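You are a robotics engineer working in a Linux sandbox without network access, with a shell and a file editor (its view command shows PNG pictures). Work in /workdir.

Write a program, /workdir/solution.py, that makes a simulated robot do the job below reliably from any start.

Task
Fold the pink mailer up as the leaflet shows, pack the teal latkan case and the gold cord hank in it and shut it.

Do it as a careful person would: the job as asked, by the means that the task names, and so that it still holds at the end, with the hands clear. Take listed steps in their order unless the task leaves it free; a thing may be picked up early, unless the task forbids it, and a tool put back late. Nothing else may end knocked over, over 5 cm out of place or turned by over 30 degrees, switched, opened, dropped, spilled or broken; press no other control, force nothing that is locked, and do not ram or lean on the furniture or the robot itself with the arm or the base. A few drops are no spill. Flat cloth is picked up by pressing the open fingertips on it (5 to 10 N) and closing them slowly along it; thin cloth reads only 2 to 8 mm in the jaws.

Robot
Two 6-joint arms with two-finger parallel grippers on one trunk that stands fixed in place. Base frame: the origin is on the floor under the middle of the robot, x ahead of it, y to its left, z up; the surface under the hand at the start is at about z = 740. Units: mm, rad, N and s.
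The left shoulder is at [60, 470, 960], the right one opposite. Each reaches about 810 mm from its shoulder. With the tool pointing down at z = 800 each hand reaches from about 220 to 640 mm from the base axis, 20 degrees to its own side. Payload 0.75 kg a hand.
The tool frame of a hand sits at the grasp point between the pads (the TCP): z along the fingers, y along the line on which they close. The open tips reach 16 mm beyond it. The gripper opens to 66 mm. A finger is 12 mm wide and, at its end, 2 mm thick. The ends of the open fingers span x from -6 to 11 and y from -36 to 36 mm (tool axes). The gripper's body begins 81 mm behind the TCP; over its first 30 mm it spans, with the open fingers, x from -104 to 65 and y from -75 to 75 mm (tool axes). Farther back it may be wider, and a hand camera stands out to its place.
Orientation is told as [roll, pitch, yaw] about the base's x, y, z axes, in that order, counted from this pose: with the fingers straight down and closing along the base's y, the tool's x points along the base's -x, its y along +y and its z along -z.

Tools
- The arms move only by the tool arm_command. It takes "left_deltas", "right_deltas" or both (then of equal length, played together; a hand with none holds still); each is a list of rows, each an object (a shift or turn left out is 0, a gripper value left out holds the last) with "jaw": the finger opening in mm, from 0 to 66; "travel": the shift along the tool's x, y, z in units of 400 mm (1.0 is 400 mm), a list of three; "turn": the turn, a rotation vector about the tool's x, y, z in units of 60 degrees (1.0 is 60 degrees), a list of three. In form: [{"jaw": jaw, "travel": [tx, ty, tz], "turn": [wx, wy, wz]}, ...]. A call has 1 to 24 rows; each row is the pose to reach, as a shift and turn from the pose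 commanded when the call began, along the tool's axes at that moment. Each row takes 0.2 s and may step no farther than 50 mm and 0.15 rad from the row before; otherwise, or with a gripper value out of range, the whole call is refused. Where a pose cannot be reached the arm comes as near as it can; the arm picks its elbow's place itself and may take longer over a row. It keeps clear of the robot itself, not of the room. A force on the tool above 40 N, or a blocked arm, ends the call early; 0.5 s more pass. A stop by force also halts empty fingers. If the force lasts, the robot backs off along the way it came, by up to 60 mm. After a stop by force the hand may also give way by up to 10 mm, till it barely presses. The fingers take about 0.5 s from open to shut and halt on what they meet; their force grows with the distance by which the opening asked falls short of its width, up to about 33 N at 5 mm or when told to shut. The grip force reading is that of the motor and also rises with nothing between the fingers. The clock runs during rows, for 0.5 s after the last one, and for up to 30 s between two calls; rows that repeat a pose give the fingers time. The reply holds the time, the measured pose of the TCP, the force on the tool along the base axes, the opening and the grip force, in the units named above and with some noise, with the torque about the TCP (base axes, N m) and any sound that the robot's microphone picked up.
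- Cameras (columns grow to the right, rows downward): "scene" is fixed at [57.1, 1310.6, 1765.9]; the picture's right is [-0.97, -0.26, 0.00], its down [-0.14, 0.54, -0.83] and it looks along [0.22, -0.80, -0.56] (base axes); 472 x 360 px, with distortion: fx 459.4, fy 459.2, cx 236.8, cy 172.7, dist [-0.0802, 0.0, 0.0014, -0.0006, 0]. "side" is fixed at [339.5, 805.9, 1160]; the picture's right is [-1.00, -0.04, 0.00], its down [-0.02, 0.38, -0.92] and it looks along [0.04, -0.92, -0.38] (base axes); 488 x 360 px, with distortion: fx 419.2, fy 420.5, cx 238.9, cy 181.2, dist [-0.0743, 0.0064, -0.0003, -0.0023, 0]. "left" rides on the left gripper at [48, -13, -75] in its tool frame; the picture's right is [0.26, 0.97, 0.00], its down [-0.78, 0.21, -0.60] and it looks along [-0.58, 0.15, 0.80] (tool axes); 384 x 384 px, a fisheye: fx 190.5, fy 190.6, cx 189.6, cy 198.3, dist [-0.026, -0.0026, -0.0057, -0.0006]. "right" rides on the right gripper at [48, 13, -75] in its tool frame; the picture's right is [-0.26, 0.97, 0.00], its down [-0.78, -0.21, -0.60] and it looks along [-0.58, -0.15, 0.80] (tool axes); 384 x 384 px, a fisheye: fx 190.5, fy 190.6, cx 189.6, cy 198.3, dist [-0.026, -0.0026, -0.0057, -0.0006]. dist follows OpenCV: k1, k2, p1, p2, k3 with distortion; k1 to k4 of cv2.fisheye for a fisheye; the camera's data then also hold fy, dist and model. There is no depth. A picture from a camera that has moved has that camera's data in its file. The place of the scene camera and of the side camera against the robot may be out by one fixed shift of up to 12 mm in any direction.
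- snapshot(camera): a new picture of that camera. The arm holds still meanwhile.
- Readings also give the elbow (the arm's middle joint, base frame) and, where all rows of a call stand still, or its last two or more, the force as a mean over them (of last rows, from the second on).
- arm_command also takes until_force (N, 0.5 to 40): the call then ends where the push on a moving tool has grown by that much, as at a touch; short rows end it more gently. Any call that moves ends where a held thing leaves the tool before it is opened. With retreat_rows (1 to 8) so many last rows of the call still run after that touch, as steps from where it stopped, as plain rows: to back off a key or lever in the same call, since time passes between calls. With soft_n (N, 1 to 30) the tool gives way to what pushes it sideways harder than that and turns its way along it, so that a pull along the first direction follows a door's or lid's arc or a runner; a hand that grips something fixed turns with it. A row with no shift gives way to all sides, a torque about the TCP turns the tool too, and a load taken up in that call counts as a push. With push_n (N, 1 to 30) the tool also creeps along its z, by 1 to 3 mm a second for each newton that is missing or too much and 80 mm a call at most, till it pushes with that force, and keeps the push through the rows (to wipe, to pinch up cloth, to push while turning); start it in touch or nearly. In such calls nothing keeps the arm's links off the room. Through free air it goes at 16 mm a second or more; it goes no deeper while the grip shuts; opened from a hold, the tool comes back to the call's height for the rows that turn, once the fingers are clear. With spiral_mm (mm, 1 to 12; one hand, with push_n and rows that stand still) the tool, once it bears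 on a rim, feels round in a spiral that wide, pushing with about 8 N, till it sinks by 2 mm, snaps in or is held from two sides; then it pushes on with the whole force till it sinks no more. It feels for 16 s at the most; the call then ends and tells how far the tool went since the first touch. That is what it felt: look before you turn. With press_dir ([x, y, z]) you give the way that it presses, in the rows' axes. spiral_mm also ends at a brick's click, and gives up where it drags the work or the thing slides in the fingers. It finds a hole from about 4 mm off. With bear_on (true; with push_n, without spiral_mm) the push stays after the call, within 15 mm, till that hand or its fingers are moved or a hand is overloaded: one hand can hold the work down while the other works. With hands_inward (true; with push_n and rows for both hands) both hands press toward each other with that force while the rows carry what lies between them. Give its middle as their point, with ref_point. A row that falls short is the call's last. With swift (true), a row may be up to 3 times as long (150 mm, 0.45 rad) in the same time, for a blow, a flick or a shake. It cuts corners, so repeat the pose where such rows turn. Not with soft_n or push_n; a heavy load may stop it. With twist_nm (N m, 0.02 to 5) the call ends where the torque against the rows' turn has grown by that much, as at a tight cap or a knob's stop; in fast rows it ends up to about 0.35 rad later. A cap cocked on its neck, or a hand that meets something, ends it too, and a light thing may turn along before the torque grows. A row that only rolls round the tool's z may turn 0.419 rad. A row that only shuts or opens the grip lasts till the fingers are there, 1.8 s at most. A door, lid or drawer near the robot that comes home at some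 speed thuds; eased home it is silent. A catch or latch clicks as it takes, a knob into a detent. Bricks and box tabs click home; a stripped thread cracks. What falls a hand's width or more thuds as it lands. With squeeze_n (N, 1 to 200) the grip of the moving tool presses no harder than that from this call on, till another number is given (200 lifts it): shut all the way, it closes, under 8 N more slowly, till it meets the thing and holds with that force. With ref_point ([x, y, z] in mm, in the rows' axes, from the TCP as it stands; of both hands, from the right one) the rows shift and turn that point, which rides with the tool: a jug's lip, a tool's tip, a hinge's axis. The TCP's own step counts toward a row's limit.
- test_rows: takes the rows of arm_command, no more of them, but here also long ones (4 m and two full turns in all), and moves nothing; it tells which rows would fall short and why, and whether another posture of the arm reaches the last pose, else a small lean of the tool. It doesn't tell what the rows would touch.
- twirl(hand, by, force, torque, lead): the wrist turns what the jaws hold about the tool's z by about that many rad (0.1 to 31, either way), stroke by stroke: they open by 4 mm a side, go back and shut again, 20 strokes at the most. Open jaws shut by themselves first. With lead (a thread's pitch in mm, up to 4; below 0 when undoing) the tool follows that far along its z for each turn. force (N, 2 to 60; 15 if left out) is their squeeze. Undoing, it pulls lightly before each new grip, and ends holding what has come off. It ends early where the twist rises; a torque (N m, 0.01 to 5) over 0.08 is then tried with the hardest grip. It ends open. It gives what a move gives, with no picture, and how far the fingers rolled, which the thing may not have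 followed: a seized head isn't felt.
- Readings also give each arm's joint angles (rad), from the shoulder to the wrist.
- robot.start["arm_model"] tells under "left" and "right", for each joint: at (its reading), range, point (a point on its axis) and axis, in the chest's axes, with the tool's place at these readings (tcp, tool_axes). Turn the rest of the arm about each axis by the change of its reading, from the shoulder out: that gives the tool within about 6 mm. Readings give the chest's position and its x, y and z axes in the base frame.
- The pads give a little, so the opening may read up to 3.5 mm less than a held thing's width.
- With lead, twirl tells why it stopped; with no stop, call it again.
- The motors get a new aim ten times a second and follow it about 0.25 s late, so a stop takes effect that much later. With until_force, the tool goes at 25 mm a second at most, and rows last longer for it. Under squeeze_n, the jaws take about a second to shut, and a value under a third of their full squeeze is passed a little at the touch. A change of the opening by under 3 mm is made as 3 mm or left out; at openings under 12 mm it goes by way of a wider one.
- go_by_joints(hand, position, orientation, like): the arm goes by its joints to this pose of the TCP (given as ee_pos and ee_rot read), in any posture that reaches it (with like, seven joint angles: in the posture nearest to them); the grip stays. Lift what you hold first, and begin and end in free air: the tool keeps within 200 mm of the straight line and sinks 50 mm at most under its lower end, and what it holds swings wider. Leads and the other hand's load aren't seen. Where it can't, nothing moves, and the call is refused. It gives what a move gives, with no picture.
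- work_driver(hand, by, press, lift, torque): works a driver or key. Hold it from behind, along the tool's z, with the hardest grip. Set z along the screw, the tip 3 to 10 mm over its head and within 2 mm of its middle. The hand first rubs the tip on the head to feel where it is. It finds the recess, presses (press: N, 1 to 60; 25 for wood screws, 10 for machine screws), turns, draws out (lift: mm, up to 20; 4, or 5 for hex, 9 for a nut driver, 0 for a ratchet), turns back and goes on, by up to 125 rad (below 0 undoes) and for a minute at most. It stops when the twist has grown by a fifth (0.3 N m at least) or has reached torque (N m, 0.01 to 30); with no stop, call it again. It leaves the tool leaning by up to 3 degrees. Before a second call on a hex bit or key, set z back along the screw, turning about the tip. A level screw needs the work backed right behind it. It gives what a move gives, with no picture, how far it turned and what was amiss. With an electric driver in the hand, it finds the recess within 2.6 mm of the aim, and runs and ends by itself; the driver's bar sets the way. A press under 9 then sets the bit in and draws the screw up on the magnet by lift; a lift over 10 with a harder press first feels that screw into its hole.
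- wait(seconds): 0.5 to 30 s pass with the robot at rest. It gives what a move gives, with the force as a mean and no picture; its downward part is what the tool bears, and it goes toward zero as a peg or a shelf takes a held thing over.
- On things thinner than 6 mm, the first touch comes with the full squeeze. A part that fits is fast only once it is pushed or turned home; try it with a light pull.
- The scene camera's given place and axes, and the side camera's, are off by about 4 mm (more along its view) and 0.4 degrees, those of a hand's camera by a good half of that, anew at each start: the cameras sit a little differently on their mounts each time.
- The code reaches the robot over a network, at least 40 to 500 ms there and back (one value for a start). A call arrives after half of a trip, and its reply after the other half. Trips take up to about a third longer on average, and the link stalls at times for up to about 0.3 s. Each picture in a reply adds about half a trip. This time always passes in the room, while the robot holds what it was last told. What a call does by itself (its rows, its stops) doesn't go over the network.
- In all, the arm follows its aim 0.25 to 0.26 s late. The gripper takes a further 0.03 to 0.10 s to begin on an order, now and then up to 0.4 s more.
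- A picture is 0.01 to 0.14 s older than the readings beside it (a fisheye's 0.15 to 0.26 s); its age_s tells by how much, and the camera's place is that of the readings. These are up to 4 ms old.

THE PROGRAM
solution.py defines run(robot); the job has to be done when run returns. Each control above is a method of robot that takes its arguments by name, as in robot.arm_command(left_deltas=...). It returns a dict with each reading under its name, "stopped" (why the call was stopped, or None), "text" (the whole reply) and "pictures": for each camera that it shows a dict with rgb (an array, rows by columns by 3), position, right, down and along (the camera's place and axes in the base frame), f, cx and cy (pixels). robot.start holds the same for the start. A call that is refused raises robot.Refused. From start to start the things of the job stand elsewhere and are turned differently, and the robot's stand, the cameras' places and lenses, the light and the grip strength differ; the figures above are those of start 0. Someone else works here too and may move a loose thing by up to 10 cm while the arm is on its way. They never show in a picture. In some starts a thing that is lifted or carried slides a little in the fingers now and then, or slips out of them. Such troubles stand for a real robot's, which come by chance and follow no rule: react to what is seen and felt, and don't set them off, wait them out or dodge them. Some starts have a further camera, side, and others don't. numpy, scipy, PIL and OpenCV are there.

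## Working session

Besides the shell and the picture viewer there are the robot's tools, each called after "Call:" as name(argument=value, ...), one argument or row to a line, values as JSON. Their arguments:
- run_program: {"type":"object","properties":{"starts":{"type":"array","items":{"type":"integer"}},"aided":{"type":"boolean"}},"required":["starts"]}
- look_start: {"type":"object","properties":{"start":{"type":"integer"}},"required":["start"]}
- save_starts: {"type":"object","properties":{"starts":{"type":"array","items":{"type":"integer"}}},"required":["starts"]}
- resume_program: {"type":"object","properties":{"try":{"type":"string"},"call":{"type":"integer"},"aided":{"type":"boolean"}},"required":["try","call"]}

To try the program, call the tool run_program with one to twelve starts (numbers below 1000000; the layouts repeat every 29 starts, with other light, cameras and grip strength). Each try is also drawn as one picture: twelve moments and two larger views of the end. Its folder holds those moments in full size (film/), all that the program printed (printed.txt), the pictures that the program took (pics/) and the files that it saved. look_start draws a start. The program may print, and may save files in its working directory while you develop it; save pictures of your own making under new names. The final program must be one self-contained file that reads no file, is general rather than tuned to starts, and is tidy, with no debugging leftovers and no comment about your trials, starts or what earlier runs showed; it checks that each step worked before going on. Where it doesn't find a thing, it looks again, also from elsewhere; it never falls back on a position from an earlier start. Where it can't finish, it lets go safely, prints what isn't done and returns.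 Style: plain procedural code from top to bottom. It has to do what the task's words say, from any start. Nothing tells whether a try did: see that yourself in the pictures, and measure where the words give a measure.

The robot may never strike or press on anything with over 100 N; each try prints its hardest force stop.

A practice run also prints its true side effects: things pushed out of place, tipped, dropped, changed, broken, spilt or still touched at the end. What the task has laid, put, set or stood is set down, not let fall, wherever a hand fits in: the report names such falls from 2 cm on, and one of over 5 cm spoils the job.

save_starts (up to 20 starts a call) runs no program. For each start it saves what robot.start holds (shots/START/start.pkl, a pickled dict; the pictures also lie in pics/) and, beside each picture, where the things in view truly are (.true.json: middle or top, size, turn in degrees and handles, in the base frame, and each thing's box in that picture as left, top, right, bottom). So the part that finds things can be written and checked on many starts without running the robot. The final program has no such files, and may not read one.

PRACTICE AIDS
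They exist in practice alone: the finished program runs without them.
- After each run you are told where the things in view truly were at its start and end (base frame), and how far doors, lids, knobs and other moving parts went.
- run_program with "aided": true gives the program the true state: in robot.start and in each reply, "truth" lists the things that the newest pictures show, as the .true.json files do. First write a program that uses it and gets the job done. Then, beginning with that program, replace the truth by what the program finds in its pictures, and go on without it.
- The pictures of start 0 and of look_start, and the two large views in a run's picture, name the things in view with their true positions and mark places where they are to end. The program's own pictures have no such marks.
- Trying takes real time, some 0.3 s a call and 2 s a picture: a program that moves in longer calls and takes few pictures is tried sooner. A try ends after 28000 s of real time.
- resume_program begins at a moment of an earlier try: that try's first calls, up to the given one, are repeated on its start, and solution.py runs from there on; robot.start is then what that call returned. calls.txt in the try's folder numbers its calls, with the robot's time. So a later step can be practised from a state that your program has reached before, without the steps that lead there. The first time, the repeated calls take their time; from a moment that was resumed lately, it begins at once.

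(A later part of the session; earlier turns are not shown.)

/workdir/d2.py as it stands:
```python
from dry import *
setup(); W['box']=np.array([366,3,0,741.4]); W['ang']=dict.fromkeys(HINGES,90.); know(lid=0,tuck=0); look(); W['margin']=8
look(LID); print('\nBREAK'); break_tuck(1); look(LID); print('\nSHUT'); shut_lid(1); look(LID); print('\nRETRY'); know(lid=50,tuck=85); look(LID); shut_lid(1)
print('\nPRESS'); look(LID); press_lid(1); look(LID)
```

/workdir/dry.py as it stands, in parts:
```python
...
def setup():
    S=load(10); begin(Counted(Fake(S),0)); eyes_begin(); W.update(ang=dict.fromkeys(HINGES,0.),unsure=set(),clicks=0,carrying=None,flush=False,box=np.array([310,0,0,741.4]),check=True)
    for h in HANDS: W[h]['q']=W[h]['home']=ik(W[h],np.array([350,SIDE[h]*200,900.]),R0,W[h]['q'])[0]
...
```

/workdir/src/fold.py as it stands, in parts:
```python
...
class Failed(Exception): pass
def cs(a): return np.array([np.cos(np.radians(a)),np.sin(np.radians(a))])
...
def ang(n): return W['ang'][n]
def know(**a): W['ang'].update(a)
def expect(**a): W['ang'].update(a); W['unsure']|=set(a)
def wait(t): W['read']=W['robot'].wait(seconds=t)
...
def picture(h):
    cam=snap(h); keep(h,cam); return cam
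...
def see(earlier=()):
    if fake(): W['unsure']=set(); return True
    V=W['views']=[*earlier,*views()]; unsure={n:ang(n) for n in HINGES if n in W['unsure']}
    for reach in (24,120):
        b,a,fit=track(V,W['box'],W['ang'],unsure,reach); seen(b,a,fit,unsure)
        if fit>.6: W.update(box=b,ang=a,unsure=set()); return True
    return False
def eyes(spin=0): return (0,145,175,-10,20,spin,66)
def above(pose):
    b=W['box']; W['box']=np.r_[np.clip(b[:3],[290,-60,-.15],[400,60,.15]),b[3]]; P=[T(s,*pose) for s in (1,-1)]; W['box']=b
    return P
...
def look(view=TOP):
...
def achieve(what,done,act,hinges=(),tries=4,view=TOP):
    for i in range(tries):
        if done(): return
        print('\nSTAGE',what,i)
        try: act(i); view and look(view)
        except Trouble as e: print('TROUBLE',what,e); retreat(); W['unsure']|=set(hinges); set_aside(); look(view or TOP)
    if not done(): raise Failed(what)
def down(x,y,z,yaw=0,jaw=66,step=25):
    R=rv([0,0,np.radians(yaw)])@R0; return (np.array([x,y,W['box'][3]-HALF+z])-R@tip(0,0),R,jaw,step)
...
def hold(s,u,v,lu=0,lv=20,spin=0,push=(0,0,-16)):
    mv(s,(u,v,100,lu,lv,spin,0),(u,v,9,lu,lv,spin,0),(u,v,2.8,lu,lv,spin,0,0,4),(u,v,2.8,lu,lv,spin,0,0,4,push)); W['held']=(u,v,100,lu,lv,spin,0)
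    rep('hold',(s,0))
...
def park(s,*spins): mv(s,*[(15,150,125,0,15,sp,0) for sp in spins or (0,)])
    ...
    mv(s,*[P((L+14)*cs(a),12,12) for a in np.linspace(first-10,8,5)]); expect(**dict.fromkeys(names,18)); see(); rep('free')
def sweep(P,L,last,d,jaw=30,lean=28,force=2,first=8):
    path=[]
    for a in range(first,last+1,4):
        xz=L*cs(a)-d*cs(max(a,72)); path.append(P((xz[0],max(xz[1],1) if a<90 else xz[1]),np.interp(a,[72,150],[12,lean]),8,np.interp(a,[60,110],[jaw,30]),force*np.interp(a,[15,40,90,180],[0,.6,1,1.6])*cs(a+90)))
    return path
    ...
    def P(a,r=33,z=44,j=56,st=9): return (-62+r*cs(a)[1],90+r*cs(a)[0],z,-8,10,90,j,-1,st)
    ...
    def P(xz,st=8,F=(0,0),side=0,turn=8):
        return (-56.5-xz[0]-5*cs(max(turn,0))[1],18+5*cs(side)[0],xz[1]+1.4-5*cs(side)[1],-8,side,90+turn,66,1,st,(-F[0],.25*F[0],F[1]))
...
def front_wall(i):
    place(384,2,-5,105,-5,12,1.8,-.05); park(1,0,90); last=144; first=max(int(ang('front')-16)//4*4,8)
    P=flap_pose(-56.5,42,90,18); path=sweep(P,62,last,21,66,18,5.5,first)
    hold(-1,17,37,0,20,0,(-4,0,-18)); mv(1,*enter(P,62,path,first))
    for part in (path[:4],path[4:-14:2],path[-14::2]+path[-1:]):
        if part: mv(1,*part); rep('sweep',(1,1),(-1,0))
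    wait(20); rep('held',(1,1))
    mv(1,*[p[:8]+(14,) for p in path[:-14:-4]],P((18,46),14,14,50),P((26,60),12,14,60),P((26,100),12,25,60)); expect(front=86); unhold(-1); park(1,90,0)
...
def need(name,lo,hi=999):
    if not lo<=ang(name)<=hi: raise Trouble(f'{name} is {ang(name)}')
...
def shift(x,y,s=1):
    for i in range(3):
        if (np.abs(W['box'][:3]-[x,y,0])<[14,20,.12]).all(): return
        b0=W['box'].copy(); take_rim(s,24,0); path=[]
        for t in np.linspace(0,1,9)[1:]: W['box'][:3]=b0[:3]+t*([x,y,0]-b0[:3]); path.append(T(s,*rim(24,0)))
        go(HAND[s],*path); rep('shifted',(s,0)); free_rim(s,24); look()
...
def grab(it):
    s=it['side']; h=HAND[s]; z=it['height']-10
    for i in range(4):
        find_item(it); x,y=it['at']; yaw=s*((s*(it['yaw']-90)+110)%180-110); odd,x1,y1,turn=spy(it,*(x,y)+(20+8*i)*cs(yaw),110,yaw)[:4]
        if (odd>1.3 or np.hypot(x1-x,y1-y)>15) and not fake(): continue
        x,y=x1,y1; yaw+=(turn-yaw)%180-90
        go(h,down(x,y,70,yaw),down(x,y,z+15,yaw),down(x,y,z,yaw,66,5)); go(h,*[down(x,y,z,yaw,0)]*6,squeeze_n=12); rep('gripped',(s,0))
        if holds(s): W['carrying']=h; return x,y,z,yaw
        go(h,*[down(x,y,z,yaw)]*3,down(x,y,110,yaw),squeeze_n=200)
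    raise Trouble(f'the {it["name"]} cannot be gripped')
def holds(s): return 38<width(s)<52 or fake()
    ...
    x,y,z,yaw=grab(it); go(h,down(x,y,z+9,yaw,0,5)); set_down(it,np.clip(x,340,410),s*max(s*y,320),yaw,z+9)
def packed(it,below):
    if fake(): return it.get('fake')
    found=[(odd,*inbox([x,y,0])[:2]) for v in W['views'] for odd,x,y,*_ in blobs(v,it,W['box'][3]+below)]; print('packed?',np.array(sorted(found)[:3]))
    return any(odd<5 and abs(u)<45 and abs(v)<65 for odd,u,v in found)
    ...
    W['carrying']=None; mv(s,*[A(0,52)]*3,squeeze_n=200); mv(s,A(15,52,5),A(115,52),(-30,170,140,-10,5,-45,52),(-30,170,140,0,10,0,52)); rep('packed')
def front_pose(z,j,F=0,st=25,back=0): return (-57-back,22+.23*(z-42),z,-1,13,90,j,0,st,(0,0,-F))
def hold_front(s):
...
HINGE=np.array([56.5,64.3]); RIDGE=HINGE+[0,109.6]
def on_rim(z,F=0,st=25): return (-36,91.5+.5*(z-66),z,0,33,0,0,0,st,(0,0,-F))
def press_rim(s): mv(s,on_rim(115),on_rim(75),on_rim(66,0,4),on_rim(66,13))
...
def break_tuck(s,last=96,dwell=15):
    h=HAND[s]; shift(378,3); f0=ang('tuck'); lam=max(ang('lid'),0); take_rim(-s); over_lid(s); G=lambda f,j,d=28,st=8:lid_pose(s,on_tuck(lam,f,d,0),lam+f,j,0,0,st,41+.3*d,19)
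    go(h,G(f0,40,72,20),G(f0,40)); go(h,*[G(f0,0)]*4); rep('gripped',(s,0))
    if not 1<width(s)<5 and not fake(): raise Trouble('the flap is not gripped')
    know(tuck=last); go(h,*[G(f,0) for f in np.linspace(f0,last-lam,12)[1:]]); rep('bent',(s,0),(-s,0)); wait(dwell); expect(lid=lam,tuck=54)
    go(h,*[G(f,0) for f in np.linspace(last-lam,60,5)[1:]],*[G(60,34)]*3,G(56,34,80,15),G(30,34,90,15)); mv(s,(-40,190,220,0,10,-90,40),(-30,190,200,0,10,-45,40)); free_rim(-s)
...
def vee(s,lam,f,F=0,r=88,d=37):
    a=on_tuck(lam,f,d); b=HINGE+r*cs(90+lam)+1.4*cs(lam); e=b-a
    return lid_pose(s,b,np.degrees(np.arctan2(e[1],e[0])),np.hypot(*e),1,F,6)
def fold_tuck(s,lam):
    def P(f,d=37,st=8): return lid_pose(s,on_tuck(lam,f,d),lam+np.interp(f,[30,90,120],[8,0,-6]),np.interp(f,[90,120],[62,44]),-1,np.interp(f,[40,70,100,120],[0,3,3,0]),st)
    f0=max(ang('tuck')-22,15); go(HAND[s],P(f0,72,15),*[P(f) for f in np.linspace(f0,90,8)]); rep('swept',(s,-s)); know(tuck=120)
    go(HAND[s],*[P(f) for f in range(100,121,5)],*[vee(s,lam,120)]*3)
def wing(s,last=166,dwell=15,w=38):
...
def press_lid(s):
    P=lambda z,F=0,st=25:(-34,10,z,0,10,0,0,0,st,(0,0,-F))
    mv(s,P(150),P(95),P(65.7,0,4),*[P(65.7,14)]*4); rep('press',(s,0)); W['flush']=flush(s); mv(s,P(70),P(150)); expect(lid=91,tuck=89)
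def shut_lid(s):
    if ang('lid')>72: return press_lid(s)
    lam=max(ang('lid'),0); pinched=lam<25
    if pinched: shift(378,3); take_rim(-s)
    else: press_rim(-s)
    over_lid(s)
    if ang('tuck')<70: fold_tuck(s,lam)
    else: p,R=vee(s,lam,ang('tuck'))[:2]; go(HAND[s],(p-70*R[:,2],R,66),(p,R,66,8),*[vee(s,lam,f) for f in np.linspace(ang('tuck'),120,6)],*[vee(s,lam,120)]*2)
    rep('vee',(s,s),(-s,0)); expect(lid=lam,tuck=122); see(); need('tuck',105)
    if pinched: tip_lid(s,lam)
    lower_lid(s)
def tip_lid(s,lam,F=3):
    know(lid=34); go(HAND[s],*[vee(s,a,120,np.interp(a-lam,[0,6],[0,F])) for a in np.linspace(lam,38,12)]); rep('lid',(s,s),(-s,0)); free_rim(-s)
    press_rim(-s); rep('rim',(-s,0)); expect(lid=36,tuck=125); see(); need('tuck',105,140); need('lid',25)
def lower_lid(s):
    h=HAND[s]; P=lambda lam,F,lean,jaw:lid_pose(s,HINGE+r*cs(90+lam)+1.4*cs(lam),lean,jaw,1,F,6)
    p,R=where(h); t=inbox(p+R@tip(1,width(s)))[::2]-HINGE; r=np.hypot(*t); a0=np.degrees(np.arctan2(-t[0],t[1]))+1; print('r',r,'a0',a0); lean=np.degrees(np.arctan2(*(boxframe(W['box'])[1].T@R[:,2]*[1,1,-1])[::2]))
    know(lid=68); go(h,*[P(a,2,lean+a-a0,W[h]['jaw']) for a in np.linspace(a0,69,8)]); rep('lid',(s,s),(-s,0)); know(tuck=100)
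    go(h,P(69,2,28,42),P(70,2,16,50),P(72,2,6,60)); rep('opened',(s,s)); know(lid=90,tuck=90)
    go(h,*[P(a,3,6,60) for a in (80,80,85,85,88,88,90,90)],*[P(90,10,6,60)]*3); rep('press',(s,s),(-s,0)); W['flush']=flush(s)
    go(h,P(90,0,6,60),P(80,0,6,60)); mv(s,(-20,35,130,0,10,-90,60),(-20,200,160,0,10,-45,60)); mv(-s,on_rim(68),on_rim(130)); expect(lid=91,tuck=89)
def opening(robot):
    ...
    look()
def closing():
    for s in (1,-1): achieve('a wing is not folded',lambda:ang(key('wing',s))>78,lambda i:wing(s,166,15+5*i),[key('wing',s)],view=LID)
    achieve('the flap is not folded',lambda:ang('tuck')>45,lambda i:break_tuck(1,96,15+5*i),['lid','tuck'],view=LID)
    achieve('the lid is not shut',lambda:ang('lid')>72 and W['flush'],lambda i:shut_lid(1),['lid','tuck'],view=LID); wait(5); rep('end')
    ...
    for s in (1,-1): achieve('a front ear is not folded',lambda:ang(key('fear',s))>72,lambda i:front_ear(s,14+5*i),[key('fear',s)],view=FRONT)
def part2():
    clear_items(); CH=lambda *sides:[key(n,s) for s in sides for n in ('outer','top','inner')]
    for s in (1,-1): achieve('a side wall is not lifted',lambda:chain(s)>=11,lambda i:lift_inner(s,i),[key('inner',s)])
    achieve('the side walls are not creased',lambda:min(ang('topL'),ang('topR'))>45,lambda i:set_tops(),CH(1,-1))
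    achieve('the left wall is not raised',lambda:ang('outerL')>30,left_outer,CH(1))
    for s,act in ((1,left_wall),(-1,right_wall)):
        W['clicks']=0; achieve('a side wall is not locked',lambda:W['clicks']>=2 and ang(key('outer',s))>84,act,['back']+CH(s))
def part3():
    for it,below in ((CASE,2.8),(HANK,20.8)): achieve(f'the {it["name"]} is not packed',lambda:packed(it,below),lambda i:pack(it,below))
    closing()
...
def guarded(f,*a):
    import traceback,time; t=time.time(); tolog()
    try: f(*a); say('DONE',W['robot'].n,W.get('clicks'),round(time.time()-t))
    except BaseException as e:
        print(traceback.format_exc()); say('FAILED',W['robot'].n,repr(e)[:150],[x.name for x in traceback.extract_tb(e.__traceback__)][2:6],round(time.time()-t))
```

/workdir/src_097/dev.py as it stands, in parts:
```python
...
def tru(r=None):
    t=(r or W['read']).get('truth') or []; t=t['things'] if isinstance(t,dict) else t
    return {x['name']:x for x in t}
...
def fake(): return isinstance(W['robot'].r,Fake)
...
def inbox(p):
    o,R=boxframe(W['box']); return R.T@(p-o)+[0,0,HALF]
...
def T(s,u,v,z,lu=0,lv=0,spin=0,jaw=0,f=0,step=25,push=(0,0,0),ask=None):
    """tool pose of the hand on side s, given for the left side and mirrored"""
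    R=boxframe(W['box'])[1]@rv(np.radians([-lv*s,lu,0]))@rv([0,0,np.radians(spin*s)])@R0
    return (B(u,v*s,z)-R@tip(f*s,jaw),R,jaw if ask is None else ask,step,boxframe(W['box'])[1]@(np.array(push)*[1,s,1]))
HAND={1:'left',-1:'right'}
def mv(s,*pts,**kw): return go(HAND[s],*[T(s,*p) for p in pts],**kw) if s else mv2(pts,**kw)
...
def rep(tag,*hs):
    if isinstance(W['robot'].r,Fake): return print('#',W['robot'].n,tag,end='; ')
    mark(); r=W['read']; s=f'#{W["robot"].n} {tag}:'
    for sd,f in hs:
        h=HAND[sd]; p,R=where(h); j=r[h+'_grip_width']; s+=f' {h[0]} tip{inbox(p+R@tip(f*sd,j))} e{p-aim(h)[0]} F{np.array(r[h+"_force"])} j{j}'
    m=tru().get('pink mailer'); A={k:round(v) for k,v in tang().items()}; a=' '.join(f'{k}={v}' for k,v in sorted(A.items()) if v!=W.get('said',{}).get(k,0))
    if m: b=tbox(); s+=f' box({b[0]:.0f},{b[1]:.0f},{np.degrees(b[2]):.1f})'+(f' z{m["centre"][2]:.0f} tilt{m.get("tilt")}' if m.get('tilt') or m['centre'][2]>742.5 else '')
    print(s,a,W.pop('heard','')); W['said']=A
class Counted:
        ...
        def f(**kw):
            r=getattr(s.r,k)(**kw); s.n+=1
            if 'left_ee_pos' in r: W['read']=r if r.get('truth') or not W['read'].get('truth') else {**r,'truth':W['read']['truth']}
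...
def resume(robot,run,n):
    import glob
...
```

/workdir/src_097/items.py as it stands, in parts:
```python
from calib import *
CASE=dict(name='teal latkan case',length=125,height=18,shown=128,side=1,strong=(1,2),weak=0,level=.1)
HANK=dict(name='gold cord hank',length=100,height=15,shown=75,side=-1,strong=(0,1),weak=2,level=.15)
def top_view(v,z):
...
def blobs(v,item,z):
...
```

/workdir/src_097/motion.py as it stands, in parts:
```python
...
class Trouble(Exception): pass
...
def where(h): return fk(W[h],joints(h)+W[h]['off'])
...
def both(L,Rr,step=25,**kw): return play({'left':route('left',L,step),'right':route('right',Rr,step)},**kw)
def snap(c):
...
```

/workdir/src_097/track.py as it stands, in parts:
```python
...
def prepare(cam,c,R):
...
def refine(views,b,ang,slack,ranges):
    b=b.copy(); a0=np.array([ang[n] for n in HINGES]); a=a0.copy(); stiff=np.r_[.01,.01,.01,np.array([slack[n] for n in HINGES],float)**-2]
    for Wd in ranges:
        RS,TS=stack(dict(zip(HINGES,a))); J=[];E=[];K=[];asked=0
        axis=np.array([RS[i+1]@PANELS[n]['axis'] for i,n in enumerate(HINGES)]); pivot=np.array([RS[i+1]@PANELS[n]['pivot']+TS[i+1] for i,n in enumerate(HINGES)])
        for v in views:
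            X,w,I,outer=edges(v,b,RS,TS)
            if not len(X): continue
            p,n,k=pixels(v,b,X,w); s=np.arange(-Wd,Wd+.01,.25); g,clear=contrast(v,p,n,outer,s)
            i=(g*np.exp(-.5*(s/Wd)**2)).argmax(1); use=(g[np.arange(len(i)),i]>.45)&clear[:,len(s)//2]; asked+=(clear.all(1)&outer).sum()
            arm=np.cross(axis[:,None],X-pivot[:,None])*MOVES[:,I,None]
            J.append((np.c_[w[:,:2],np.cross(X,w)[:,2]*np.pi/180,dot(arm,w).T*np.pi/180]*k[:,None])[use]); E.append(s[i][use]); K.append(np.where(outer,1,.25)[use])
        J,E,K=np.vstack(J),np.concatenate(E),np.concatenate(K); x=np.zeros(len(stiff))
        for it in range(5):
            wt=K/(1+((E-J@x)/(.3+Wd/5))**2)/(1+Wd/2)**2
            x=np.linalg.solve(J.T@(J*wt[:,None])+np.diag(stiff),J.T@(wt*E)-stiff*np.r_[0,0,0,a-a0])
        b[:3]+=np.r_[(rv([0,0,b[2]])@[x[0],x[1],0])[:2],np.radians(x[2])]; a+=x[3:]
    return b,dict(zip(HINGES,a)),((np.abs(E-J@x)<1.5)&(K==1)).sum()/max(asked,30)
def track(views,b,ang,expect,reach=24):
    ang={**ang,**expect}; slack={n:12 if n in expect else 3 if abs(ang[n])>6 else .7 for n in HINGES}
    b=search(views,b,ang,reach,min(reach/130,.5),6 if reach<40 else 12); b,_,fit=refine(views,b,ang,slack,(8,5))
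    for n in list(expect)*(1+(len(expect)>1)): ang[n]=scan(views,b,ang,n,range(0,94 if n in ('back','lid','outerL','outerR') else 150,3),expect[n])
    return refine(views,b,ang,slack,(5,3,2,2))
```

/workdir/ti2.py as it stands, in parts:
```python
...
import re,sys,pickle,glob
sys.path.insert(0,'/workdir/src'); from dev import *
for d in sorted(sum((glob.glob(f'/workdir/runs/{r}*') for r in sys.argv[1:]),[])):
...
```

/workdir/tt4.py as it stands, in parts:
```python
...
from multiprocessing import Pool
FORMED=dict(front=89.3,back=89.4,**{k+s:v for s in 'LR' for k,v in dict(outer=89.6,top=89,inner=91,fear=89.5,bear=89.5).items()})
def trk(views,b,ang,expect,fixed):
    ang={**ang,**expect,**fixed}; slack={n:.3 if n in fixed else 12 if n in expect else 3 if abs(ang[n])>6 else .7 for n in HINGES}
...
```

```bash
cd /workdir && python3 - <<'EOF'
def sub(s,a,b,n=1):
    assert s.count(a)>=1,a
    return s.replace(a,b)
t=open('src/track.py').read()
t=sub(t,"def track(views,b,ang,expect,reach=24):\n    ang={**ang,**expect}; slack={n:12 if n in expect","def track(views,b,ang,expect,reach=24,fixed={}):\n    expect={n:a for n,a in expect.items() if n not in fixed}; ang={**ang,**expect,**fixed}; slack={n:.3 if n in fixed else 12 if n in expect")
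t=sub(t,"a0=np.array([ang[n] for n in HINGES])","a0=np.array([ang[n] for n in HINGES],float)")
open('src/track.py','w').write(t)
s=open('src/fold.py').read()
s=sub(s,"track(V,W['box'],W['ang'],unsure,reach)","track(V,W['box'],W['ang'],unsure,reach,W.get('fixed',{}))")
s=sub(s,"act,['back']+CH(s))\n","act,['back']+CH(s))\n    W['fixed']=FORMED; look()\n")
s=sub(s,"def part2():","FORMED=dict(front=89.3,back=89.4,**{k+s:v for s in 'LR' for k,v in dict(outer=89.6,top=89,inner=91,fear=89.5,bear=89.5).items()})\ndef part2():")
# front wall
s=sub(s,"park(1,0,90); last=144;","park(1,0,90); last=144 if ang('front')<60 else min(132+4*i,144);")
s=sub(s,"path=sweep(P,62,last,21,66,18,5.5,first)","path=sweep(P,62,last,21,66,18,5.5,first,76)")
s=sub(s,"force=2,first=8):","force=2,first=8,steep=72):"); s=sub(s,"d*cs(max(a,72))","d*cs(max(a,steep))")
s=sub(s,"hold(-1,17,37,0,20,0,(-4,0,-18))","hold(-1,17,37,0,20,0,(-4,0,-17))")
# packing
s=sub(s,"if holds(s): W['carrying']=h; return x,y,z,yaw","if holds(s) and abs(in_hand(it))<12: W['carrying']=h; return x,y,z,yaw")
a=s.index('def packed('); b=s.index('def front_pose')
s=s[:a]+'''def in_hand(it):
    if fake(): return 0
    h=HAND[it['side']]; wait(.5); c,R=W[h]['mount']; found=[f for f in blobs(prepare(picture(h),[380,0,22]+R0@c,R0@R),it,0) if f[0]<5 and abs(f[2])<25]
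    p,R=where(h); t=tru().get(it['name']); print('  in hand',np.array([(f[0],380-f[1],f[2]) for f in found[:1]]),t and R.T@(t['centre']-p))
    return 380-found[0][1] if found else 0
def in_mailer(it):
    if fake(): return it.get('fake')
    found=sorted((odd,*inbox([x,y,0])[:2]) for v in W['views'] for odd,x,y,*_ in blobs(v,it,W['box'][3]+it['below'])); print('packed?',np.array(found[:1]))
    return next(((odd,u,v) for odd,u,v in found if odd<5 and abs(u)<45 and abs(v)<75),None)
def packed(it):
    at=in_mailer(it); return at and (at[0]<2.2 and abs(at[2])<20 or it.get('nudged'))
def nudge(it,u,v):
    s=1 if v>0 else -1; mv(-s,(-20,200,175,-10,20,0,66)); P=lambda v,z,st=25:(np.clip(u,0,22),v,z,-22.5,0,-90,0,0,st)
    mv(s,(-30,200,150,-10,5,-45,0),P(135,130),P(135,70),P(50,70,6),P(40,130),(-30,170,140,-10,5,-45,52)); it['nudged']=True
def pack(it,lean=22.5):
    s=it['side']; h=HAND[s]; at=in_mailer(it)
    if at: return nudge(it,*at[1:])
    shift(370,3); mv(-s,(-20,200,175,-10,20,0,66)); x,y,z,yaw=grab(it); it['fake']=(0,20,0); v=0
    low=it['below']+z+13; A=lambda d,j=0,st=15:(it['u']-d*cs(lean)[1],v,low+d*cs(lean)[0],-lean,0,-90,j,0,st)
    for leg in ([down(x,y,40,yaw,0,10)],[down(x,y,120,yaw,0),T(s,-30,220,130,-lean/2,0,-90,0)],[T(s,*A(115,0,25))]):
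        go(h,*leg)
        if not holds(s): raise Trouble(f'the {it["name"]} has slipped out')
    off=in_hand(it); v=-s*off*aim(h)[1][1,0]; rep('above',(s,0))
    if abs(off)>25: raise Trouble(f'the {it["name"]} has slid in the fingers')
    mv(s,A(100),A(15),A(0,0,5),A(0)); rep('down',(s,0)); print({k:tru().get(it['name'],{}).get(k) for k in ('centre','tilt','foot_top_z')})
    if where(h)[0][2]-aim(h)[0][2]>8: raise Trouble(f'the {it["name"]} does not go down')
    W['carrying']=None; mv(s,*[A(0,52)]*3,squeeze_n=200); mv(s,A(15,52,5),A(115,52),(-30,170,140,-10,5,-45,52),(-30,170,140,0,10,0,52)); rep('packed')
'''+s[b:]
s=sub(s,"""for it,below in ((CASE,2.8),(HANK,20.8)): achieve(f'the {it["name"]} is not packed',lambda:packed(it,below),lambda i:pack(it,below))""","""for it in (CASE,HANK): achieve(f'the {it["name"]} is not packed',lambda:packed(it),lambda i:pack(it))""")
# lid
s=sub(s,"return (-36,91.5+.5*(z-66)","return (-36,90.3+.5*(z-66)")
s=sub(s,"def fold_tuck(s,lam):","VEE=[113]\ndef fold_tuck(s,lam):")
s=sub(s,"for f in range(100,121,5)],*[vee(s,lam,120)]*3)","for f in np.linspace(100,VEE[0],4)],*[vee(s,lam,VEE[0])]*3)")
s=sub(s,"np.linspace(ang('tuck'),120,6)],*[vee(s,lam,120)]*2)","np.linspace(ang('tuck'),VEE[0]+4,6)],*[vee(s,lam,VEE[0]+4)]*2)")
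s=sub(s,"expect(lid=lam,tuck=122); see(); need('tuck',105)","expect(lid=lam,tuck=115); see(); need('tuck',100)")
s=sub(s,"def tip_lid(s,lam,F=3):","def tip_lid(s,lam,F=2):"); s=sub(s,"vee(s,a,120,np.interp","vee(s,a,VEE[0],np.interp")
s=sub(s,"expect(lid=36,tuck=125); see(); need('tuck',105,140)","expect(lid=36,tuck=122); see(); need('tuck',100,142)")
s=sub(s,"know(lid=68); go(h,*[P(a,2,lean+a-a0,W[h]['jaw'])","jaw=W[h]['jaw']-(max(3.2,.6*(118-ang('tuck'))) if ang('tuck')<115 else 0)\n    know(lid=68); go(h,*[P(a,2,lean+a-a0,jaw)")
s=sub(s,"def closing():",'''def inspect_lid(s=1):
    both(*[[p] for p in above(eyes())]); park(s,0,90); mv(s,(-40,165,110,0,30,90,66),(-40,125,36,0,45,90,66)); expect(lid=ang('lid')); see(); mv(s,(-40,165,110,0,30,90,66)); park(s,90,0)
def closing():''')
open('src/fold.py','w').write(s)
i=open('src/items.py').read()
i=sub(i,"weak=0,level=.1)","weak=0,level=.1,below=2.8,u=20)"); i=sub(i,"weak=2,level=.15)","weak=2,level=.15,below=20.8,u=15)")
open('src/items.py','w').write(i)
open('d2.py','w').write('''from dry import *
setup(); W['box']=np.array([366,3,0,741.4]); W['ang']=dict.fromkeys(HINGES,90.); know(lid=0,tuck=0,wingL=0,wingR=0); look(); W['margin']=4
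print('PACK'); pack(CASE); look(); pack(HANK); look(); print('\\nNUDGE'); nudge(CASE,20,50); look(); nudge(CASE,20,-50); look(); know(wingL=90,wingR=90)
look(LID); print('\\nBREAK'); break_tuck(1); look(LID); print('\\nSHUT'); shut_lid(1); look(LID); print('\\nINSPECT'); inspect_lid(); print('\\nRETRY'); know(lid=50,tuck=85); look(LID); shut_lid(1)
print('\\nPRESS'); look(LID); inspect_lid(); press_lid(1); look(LID)
''')
EOF
python3 d2.py 2>&1 | sed -E "s/'//g; s/  +/ /g" | cut -c1-220 | grep -v '^$' | head -70
```

```text
PACK
blob [[ 0 400 320 90 0 0]]
blob [[ 0. 390. 320. 90. 0. 0.]]
# 6 gripped; # 9 above; # 10 down; {centre: None, tilt: None, foot_top_z: None}
 near at #11 of 3 rows: {l fing-front: (-2, 0)}
 near at #12 of 28 rows: {l fing-front: (1, 0)}
# 13 packed; blob [[ 0 400 -320 90 0 0]]
blob [[ 0. 390. -320. 90. 0. 0.]]
# 19 gripped; # 22 above; # 23 down; {centre: None, tilt: None, foot_top_z: None}
# 26 packed; 
NUDGE
BREAK
# 39 rim; # 42 gripped; 
 near at #43 of 22 rows: {hands rail: (15, 20)}
# 43 bent; 
 near at #45 of 20 rows: {hands rail: (15, 0)}
SHUT
# 51 rim; # 53 swept; # 54 vee; # 55 lid; # 57 rim; r 88.011135664661 a0 38.08855314178901
# 58 lid; # 59 opened; # 60 press; 
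INSPECT
RETRY
# 75 vee; r 88.0111363459819 a0 50.08855311638377
# 76 lid; # 77 opened; # 78 press; 
PRESS
# 89 press; 
```

```bash
cd /workdir
cat > solution.py <<'EOF'
import sys; sys.path.insert(0,'/workdir/src')
from fold import *
import fold,inspect
def fine(tag): snap('scene'); t={x['name']:x.get('now') for x in (W['truth']['things'] if isinstance(W['truth'],dict) else W['truth'])}; print('   ',tag,t.get('pink mailer lid'),t.get('pink mailer tuck flap'),'est',W['ang']['lid'],W['ang']['tuck'])
def exp(robot):
    resume(robot,'097_start3',661); W['fixed']=FORMED; see(); tip_lid(1,0)
    src=inspect.getsource(lower_lid).replace('(80,80,85,85,88,88,90,90)],*[P(90,10,6,60)]*3','(78,78,81,81,82,82)]').replace('P(90,0,6,60),P(80,0,6,60)','P(80,0,6,60),P(72,0,6,60)').replace('lower_lid','part_lid')
    exec(src,fold.__dict__); fold.part_lid(1); look(LID); fine('LID'); inspect_lid(); fine('low')
    P=lambda z,F=0,st=25,u=-34:(u,10,z,0,10,0,0,0,st,(0,0,-F))
    mv(1,P(150),P(95),P(69,0,3),P(69),P(80,0,3),P(150)); look(LID); fine('LID'); inspect_lid(); fine('low')
    press_lid(1); look(LID); fine('LID'); inspect_lid(); fine('low')
def run(robot): guarded(exp,robot)
EOF
```

```text
(no output)
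```

Call:
resume_program(
  try="097_start3",
  call=661,
  aided=true,
)

```text
start 3: the program ran to its end; ended at 1424 s after 73 calls; force stops 0; side effects: none; picture: runs/099_start3/film.png
truly, at the start (base frame, mm): pink mailer middle [346.0, -70.0, 741.0], turned -112.0 degrees; teal latkan case middle [324.0, 218.0, 749.0], turned 84.0 degrees; pink mailer inside top [350.0, -71.0, 743.0], turned -112.0 degrees; gold cord hank middle [282.0, -408.0, 748.0], turned 111.0 degrees; pink mailer left front ear middle [309.0, 69.0, 741.0], turned to -0.0 degrees (shut 90.0, open 0.0); pink mailer left outer wall middle [393.0, 46.0, 741.0], turned to -0.0 degrees (shut 90.0, open 0.0); pink mailer left wall top middle [406.0, 79.0, 741.0], turned to 0.0 degrees (shut 90.0, open 0.0); pink mailer left inner wall middle [419.0, 110.0, 741.0], turned to 0.0 degrees (shut 90.0, open 0.0); pink mailer front wall middle [265.0, -37.0, 741.0], turned to 0.0 degrees (shut 90.0, open 0.0); pink mailer left back ear middle [470.0, 5.0, 741.0], turned to 0.0 degrees (shut 90.0, open 0.0); pink mailer back wall middle [428.0, -103.0, 741.0], turned to -0.0 degrees (shut 90.0, open 0.0); pink mailer right back ear middle [384.0, -209.0, 741.0], turned to 0.0 degrees (shut 90.0, open 0.0); pink mailer right outer wall middle [300.0, -186.0, 741.0], turned to -0.0 degrees (shut 90.0, open 0.0); pink mailer right wall top middle [287.0, -218.0, 741.0], turned to 0.0 degrees (shut 90.0, open 0.0); pink mailer right inner wall middle [274.0, -250.0, 741.0], turned to 0.0 degrees (shut 90.0, open 0.0); pink mailer left lid wing middle [548.0, -37.0, 741.0], turned to 0.0 degrees (shut 90.0, open 0.0)
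truly, at the end (base frame, mm): gold cord hank middle [383.0, -3.0, 769.0], turned 178.0 degrees; pink mailer left wall top middle [362.0, 90.0, 804.0], turned to 93.3 degrees (shut 90.0, open 0.0); pink mailer left outer wall middle [362.0, 94.0, 773.0], turned to 89.6 degrees (shut 90.0, open 0.0); pink mailer left lid wing middle [362.0, 82.0, 779.0], turned to 90.6 degrees (shut 90.0, open 0.0); pink mailer left inner wall middle [362.0, 87.0, 773.0], turned to 87.0 degrees (shut 90.0, open 0.0); pink mailer right wall top middle [357.0, -90.0, 804.0], turned to 91.0 degrees (shut 90.0, open 0.0); pink mailer right lid wing middle [358.0, -81.0, 779.0], turned to 91.0 degrees (shut 90.0, open 0.0); pink mailer right outer wall middle [357.0, -93.0, 773.0], turned to 89.6 degrees (shut 90.0, open 0.0); pink mailer right inner wall middle [357.0, -86.0, 773.0], turned to 88.4 degrees (shut 90.0, open 0.0); pink mailer right front ear middle [326.0, -89.0, 772.0], turned to 89.5 degrees (shut 90.0, open 0.0); pink mailer lid middle [360.0, 0.0, 802.0], turned to 91.2 degrees (shut 90.0, open 0.0); pink mailer back wall middle [415.0, -1.0, 773.0], turned to 91.2 degrees (shut 90.0, open 0.0); pink mailer tuck flap middle [306.0, 2.0, 772.0], turned to 88.4 degrees (shut 90.0, open 0.0); pink mailer front wall middle [303.0, 2.0, 773.0], turned to 89.2 degrees (shut 90.0, open 0.0); pearl thread middle [608.0, 363.0, 745.0]; teal end bead middle [535.0, 461.0, 749.0], turned 90.0 degrees
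truly, parts that move: pink mailer left front ear turns from 90 (shut) to 0 (open) degrees: -0 at the start, -0 to 89.5 on the way, 89.5 at the end; pink mailer left outer wall turns from 90 (shut) to 0 (open) degrees: -0 at the start, -0 to 89.6 on the way, 89.6 at the end; pink mailer left wall top turns from 90 (shut) to 0 (open) degrees: 0 at the start, 0 to 93.3 on the way, 93.3 at the end; pink mailer left inner wall turns from 90 (shut) to 0 (open) degrees: 0 at the start, 0 to 87 on the way, 87 at the end; pink mailer front wall turns from 90 (shut) to 0 (open) degrees: 0 at the start, 0 to 90.7 on the way, 89.2 at the end; pink mailer left back ear turns from 90 (shut) to 0 (open) degrees: 0 at the start, 0 to 0 on the way, 0 at the end; pink mailer back wall turns from 90 (shut) to 0 (open) degrees: -0 at the start, -0 to 91.2 on the way, 91.2 at the end; pink mailer right back ear turns from 90 (shut) to 0 (open) degrees: 0 at the start, 0 to 0 on the way, 0 at the end
DONE 734 2 124
```

```bash
cd /workdir; ls runs | tail -5; grep -nE "^    (LID|low)" runs/099_start3/log.txt | cut -c1-260 | head -40; cat solution.py
```

```text
097_start3
097_start4
097_start9
098_start3
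099_start3
10:    LID 79.6 98.3 est 79.7554670719921 144.21878130367705
12:    low 79.6 98.3 est 77.23308886390237 143.918407919007
14:    LID 89.4 90.2 est 83.33286426513857 143.85883531132686
16:    low 89.4 90.2 est 84.1389325593282 143.87476983499784
19:    LID 91.2 88.4 est 83.67569818691926 93.69912820543564
21:    low 91.2 88.4 est 87.35452687355202 93.5847479799655
import sys; sys.path.insert(0,'/workdir/src')
from fold import *
import fold,inspect
def fine(tag): snap('scene'); t={x['name']:x.get('now') for x in (W['truth']['things'] if isinstance(W['truth'],dict) else W['truth'])}; print('   ',tag,t.get('pink mailer lid'),t.get('pink mailer tuck flap'),'est',W['ang']['lid'],W['ang']['tuck'])
def exp(robot):
    resume(robot,'097_start3',661); W['fixed']=FORMED; see(); tip_lid(1,0)
    src=inspect.getsource(lower_lid).replace('(80,80,85,85,88,88,90,90)],*[P(90,10,6,60)]*3','(78,78,81,81,82,82)]').replace('P(90,0,6,60),P(80,0,6,60)','P(80,0,6,60),P(72,0,6,60)').replace('lower_lid','part_lid')
    exec(src,fold.__dict__); fold.part_lid(1); look(LID); fine('LID'); inspect_lid(); fine('low')
    P=lambda z,F=0,st=25,u=-34:(u,10,z,0,10,0,0,0,st,(0,0,-F))
    mv(1,P(150),P(95),P(69,0,3),P(69),P(80,0,3),P(150)); look(LID); fine('LID'); inspect_lid(); fine('low')
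    press_lid(1); look(LID); fine('LID'); inspect_lid(); fine('low')
def run(robot): guarded(exp,robot)
```

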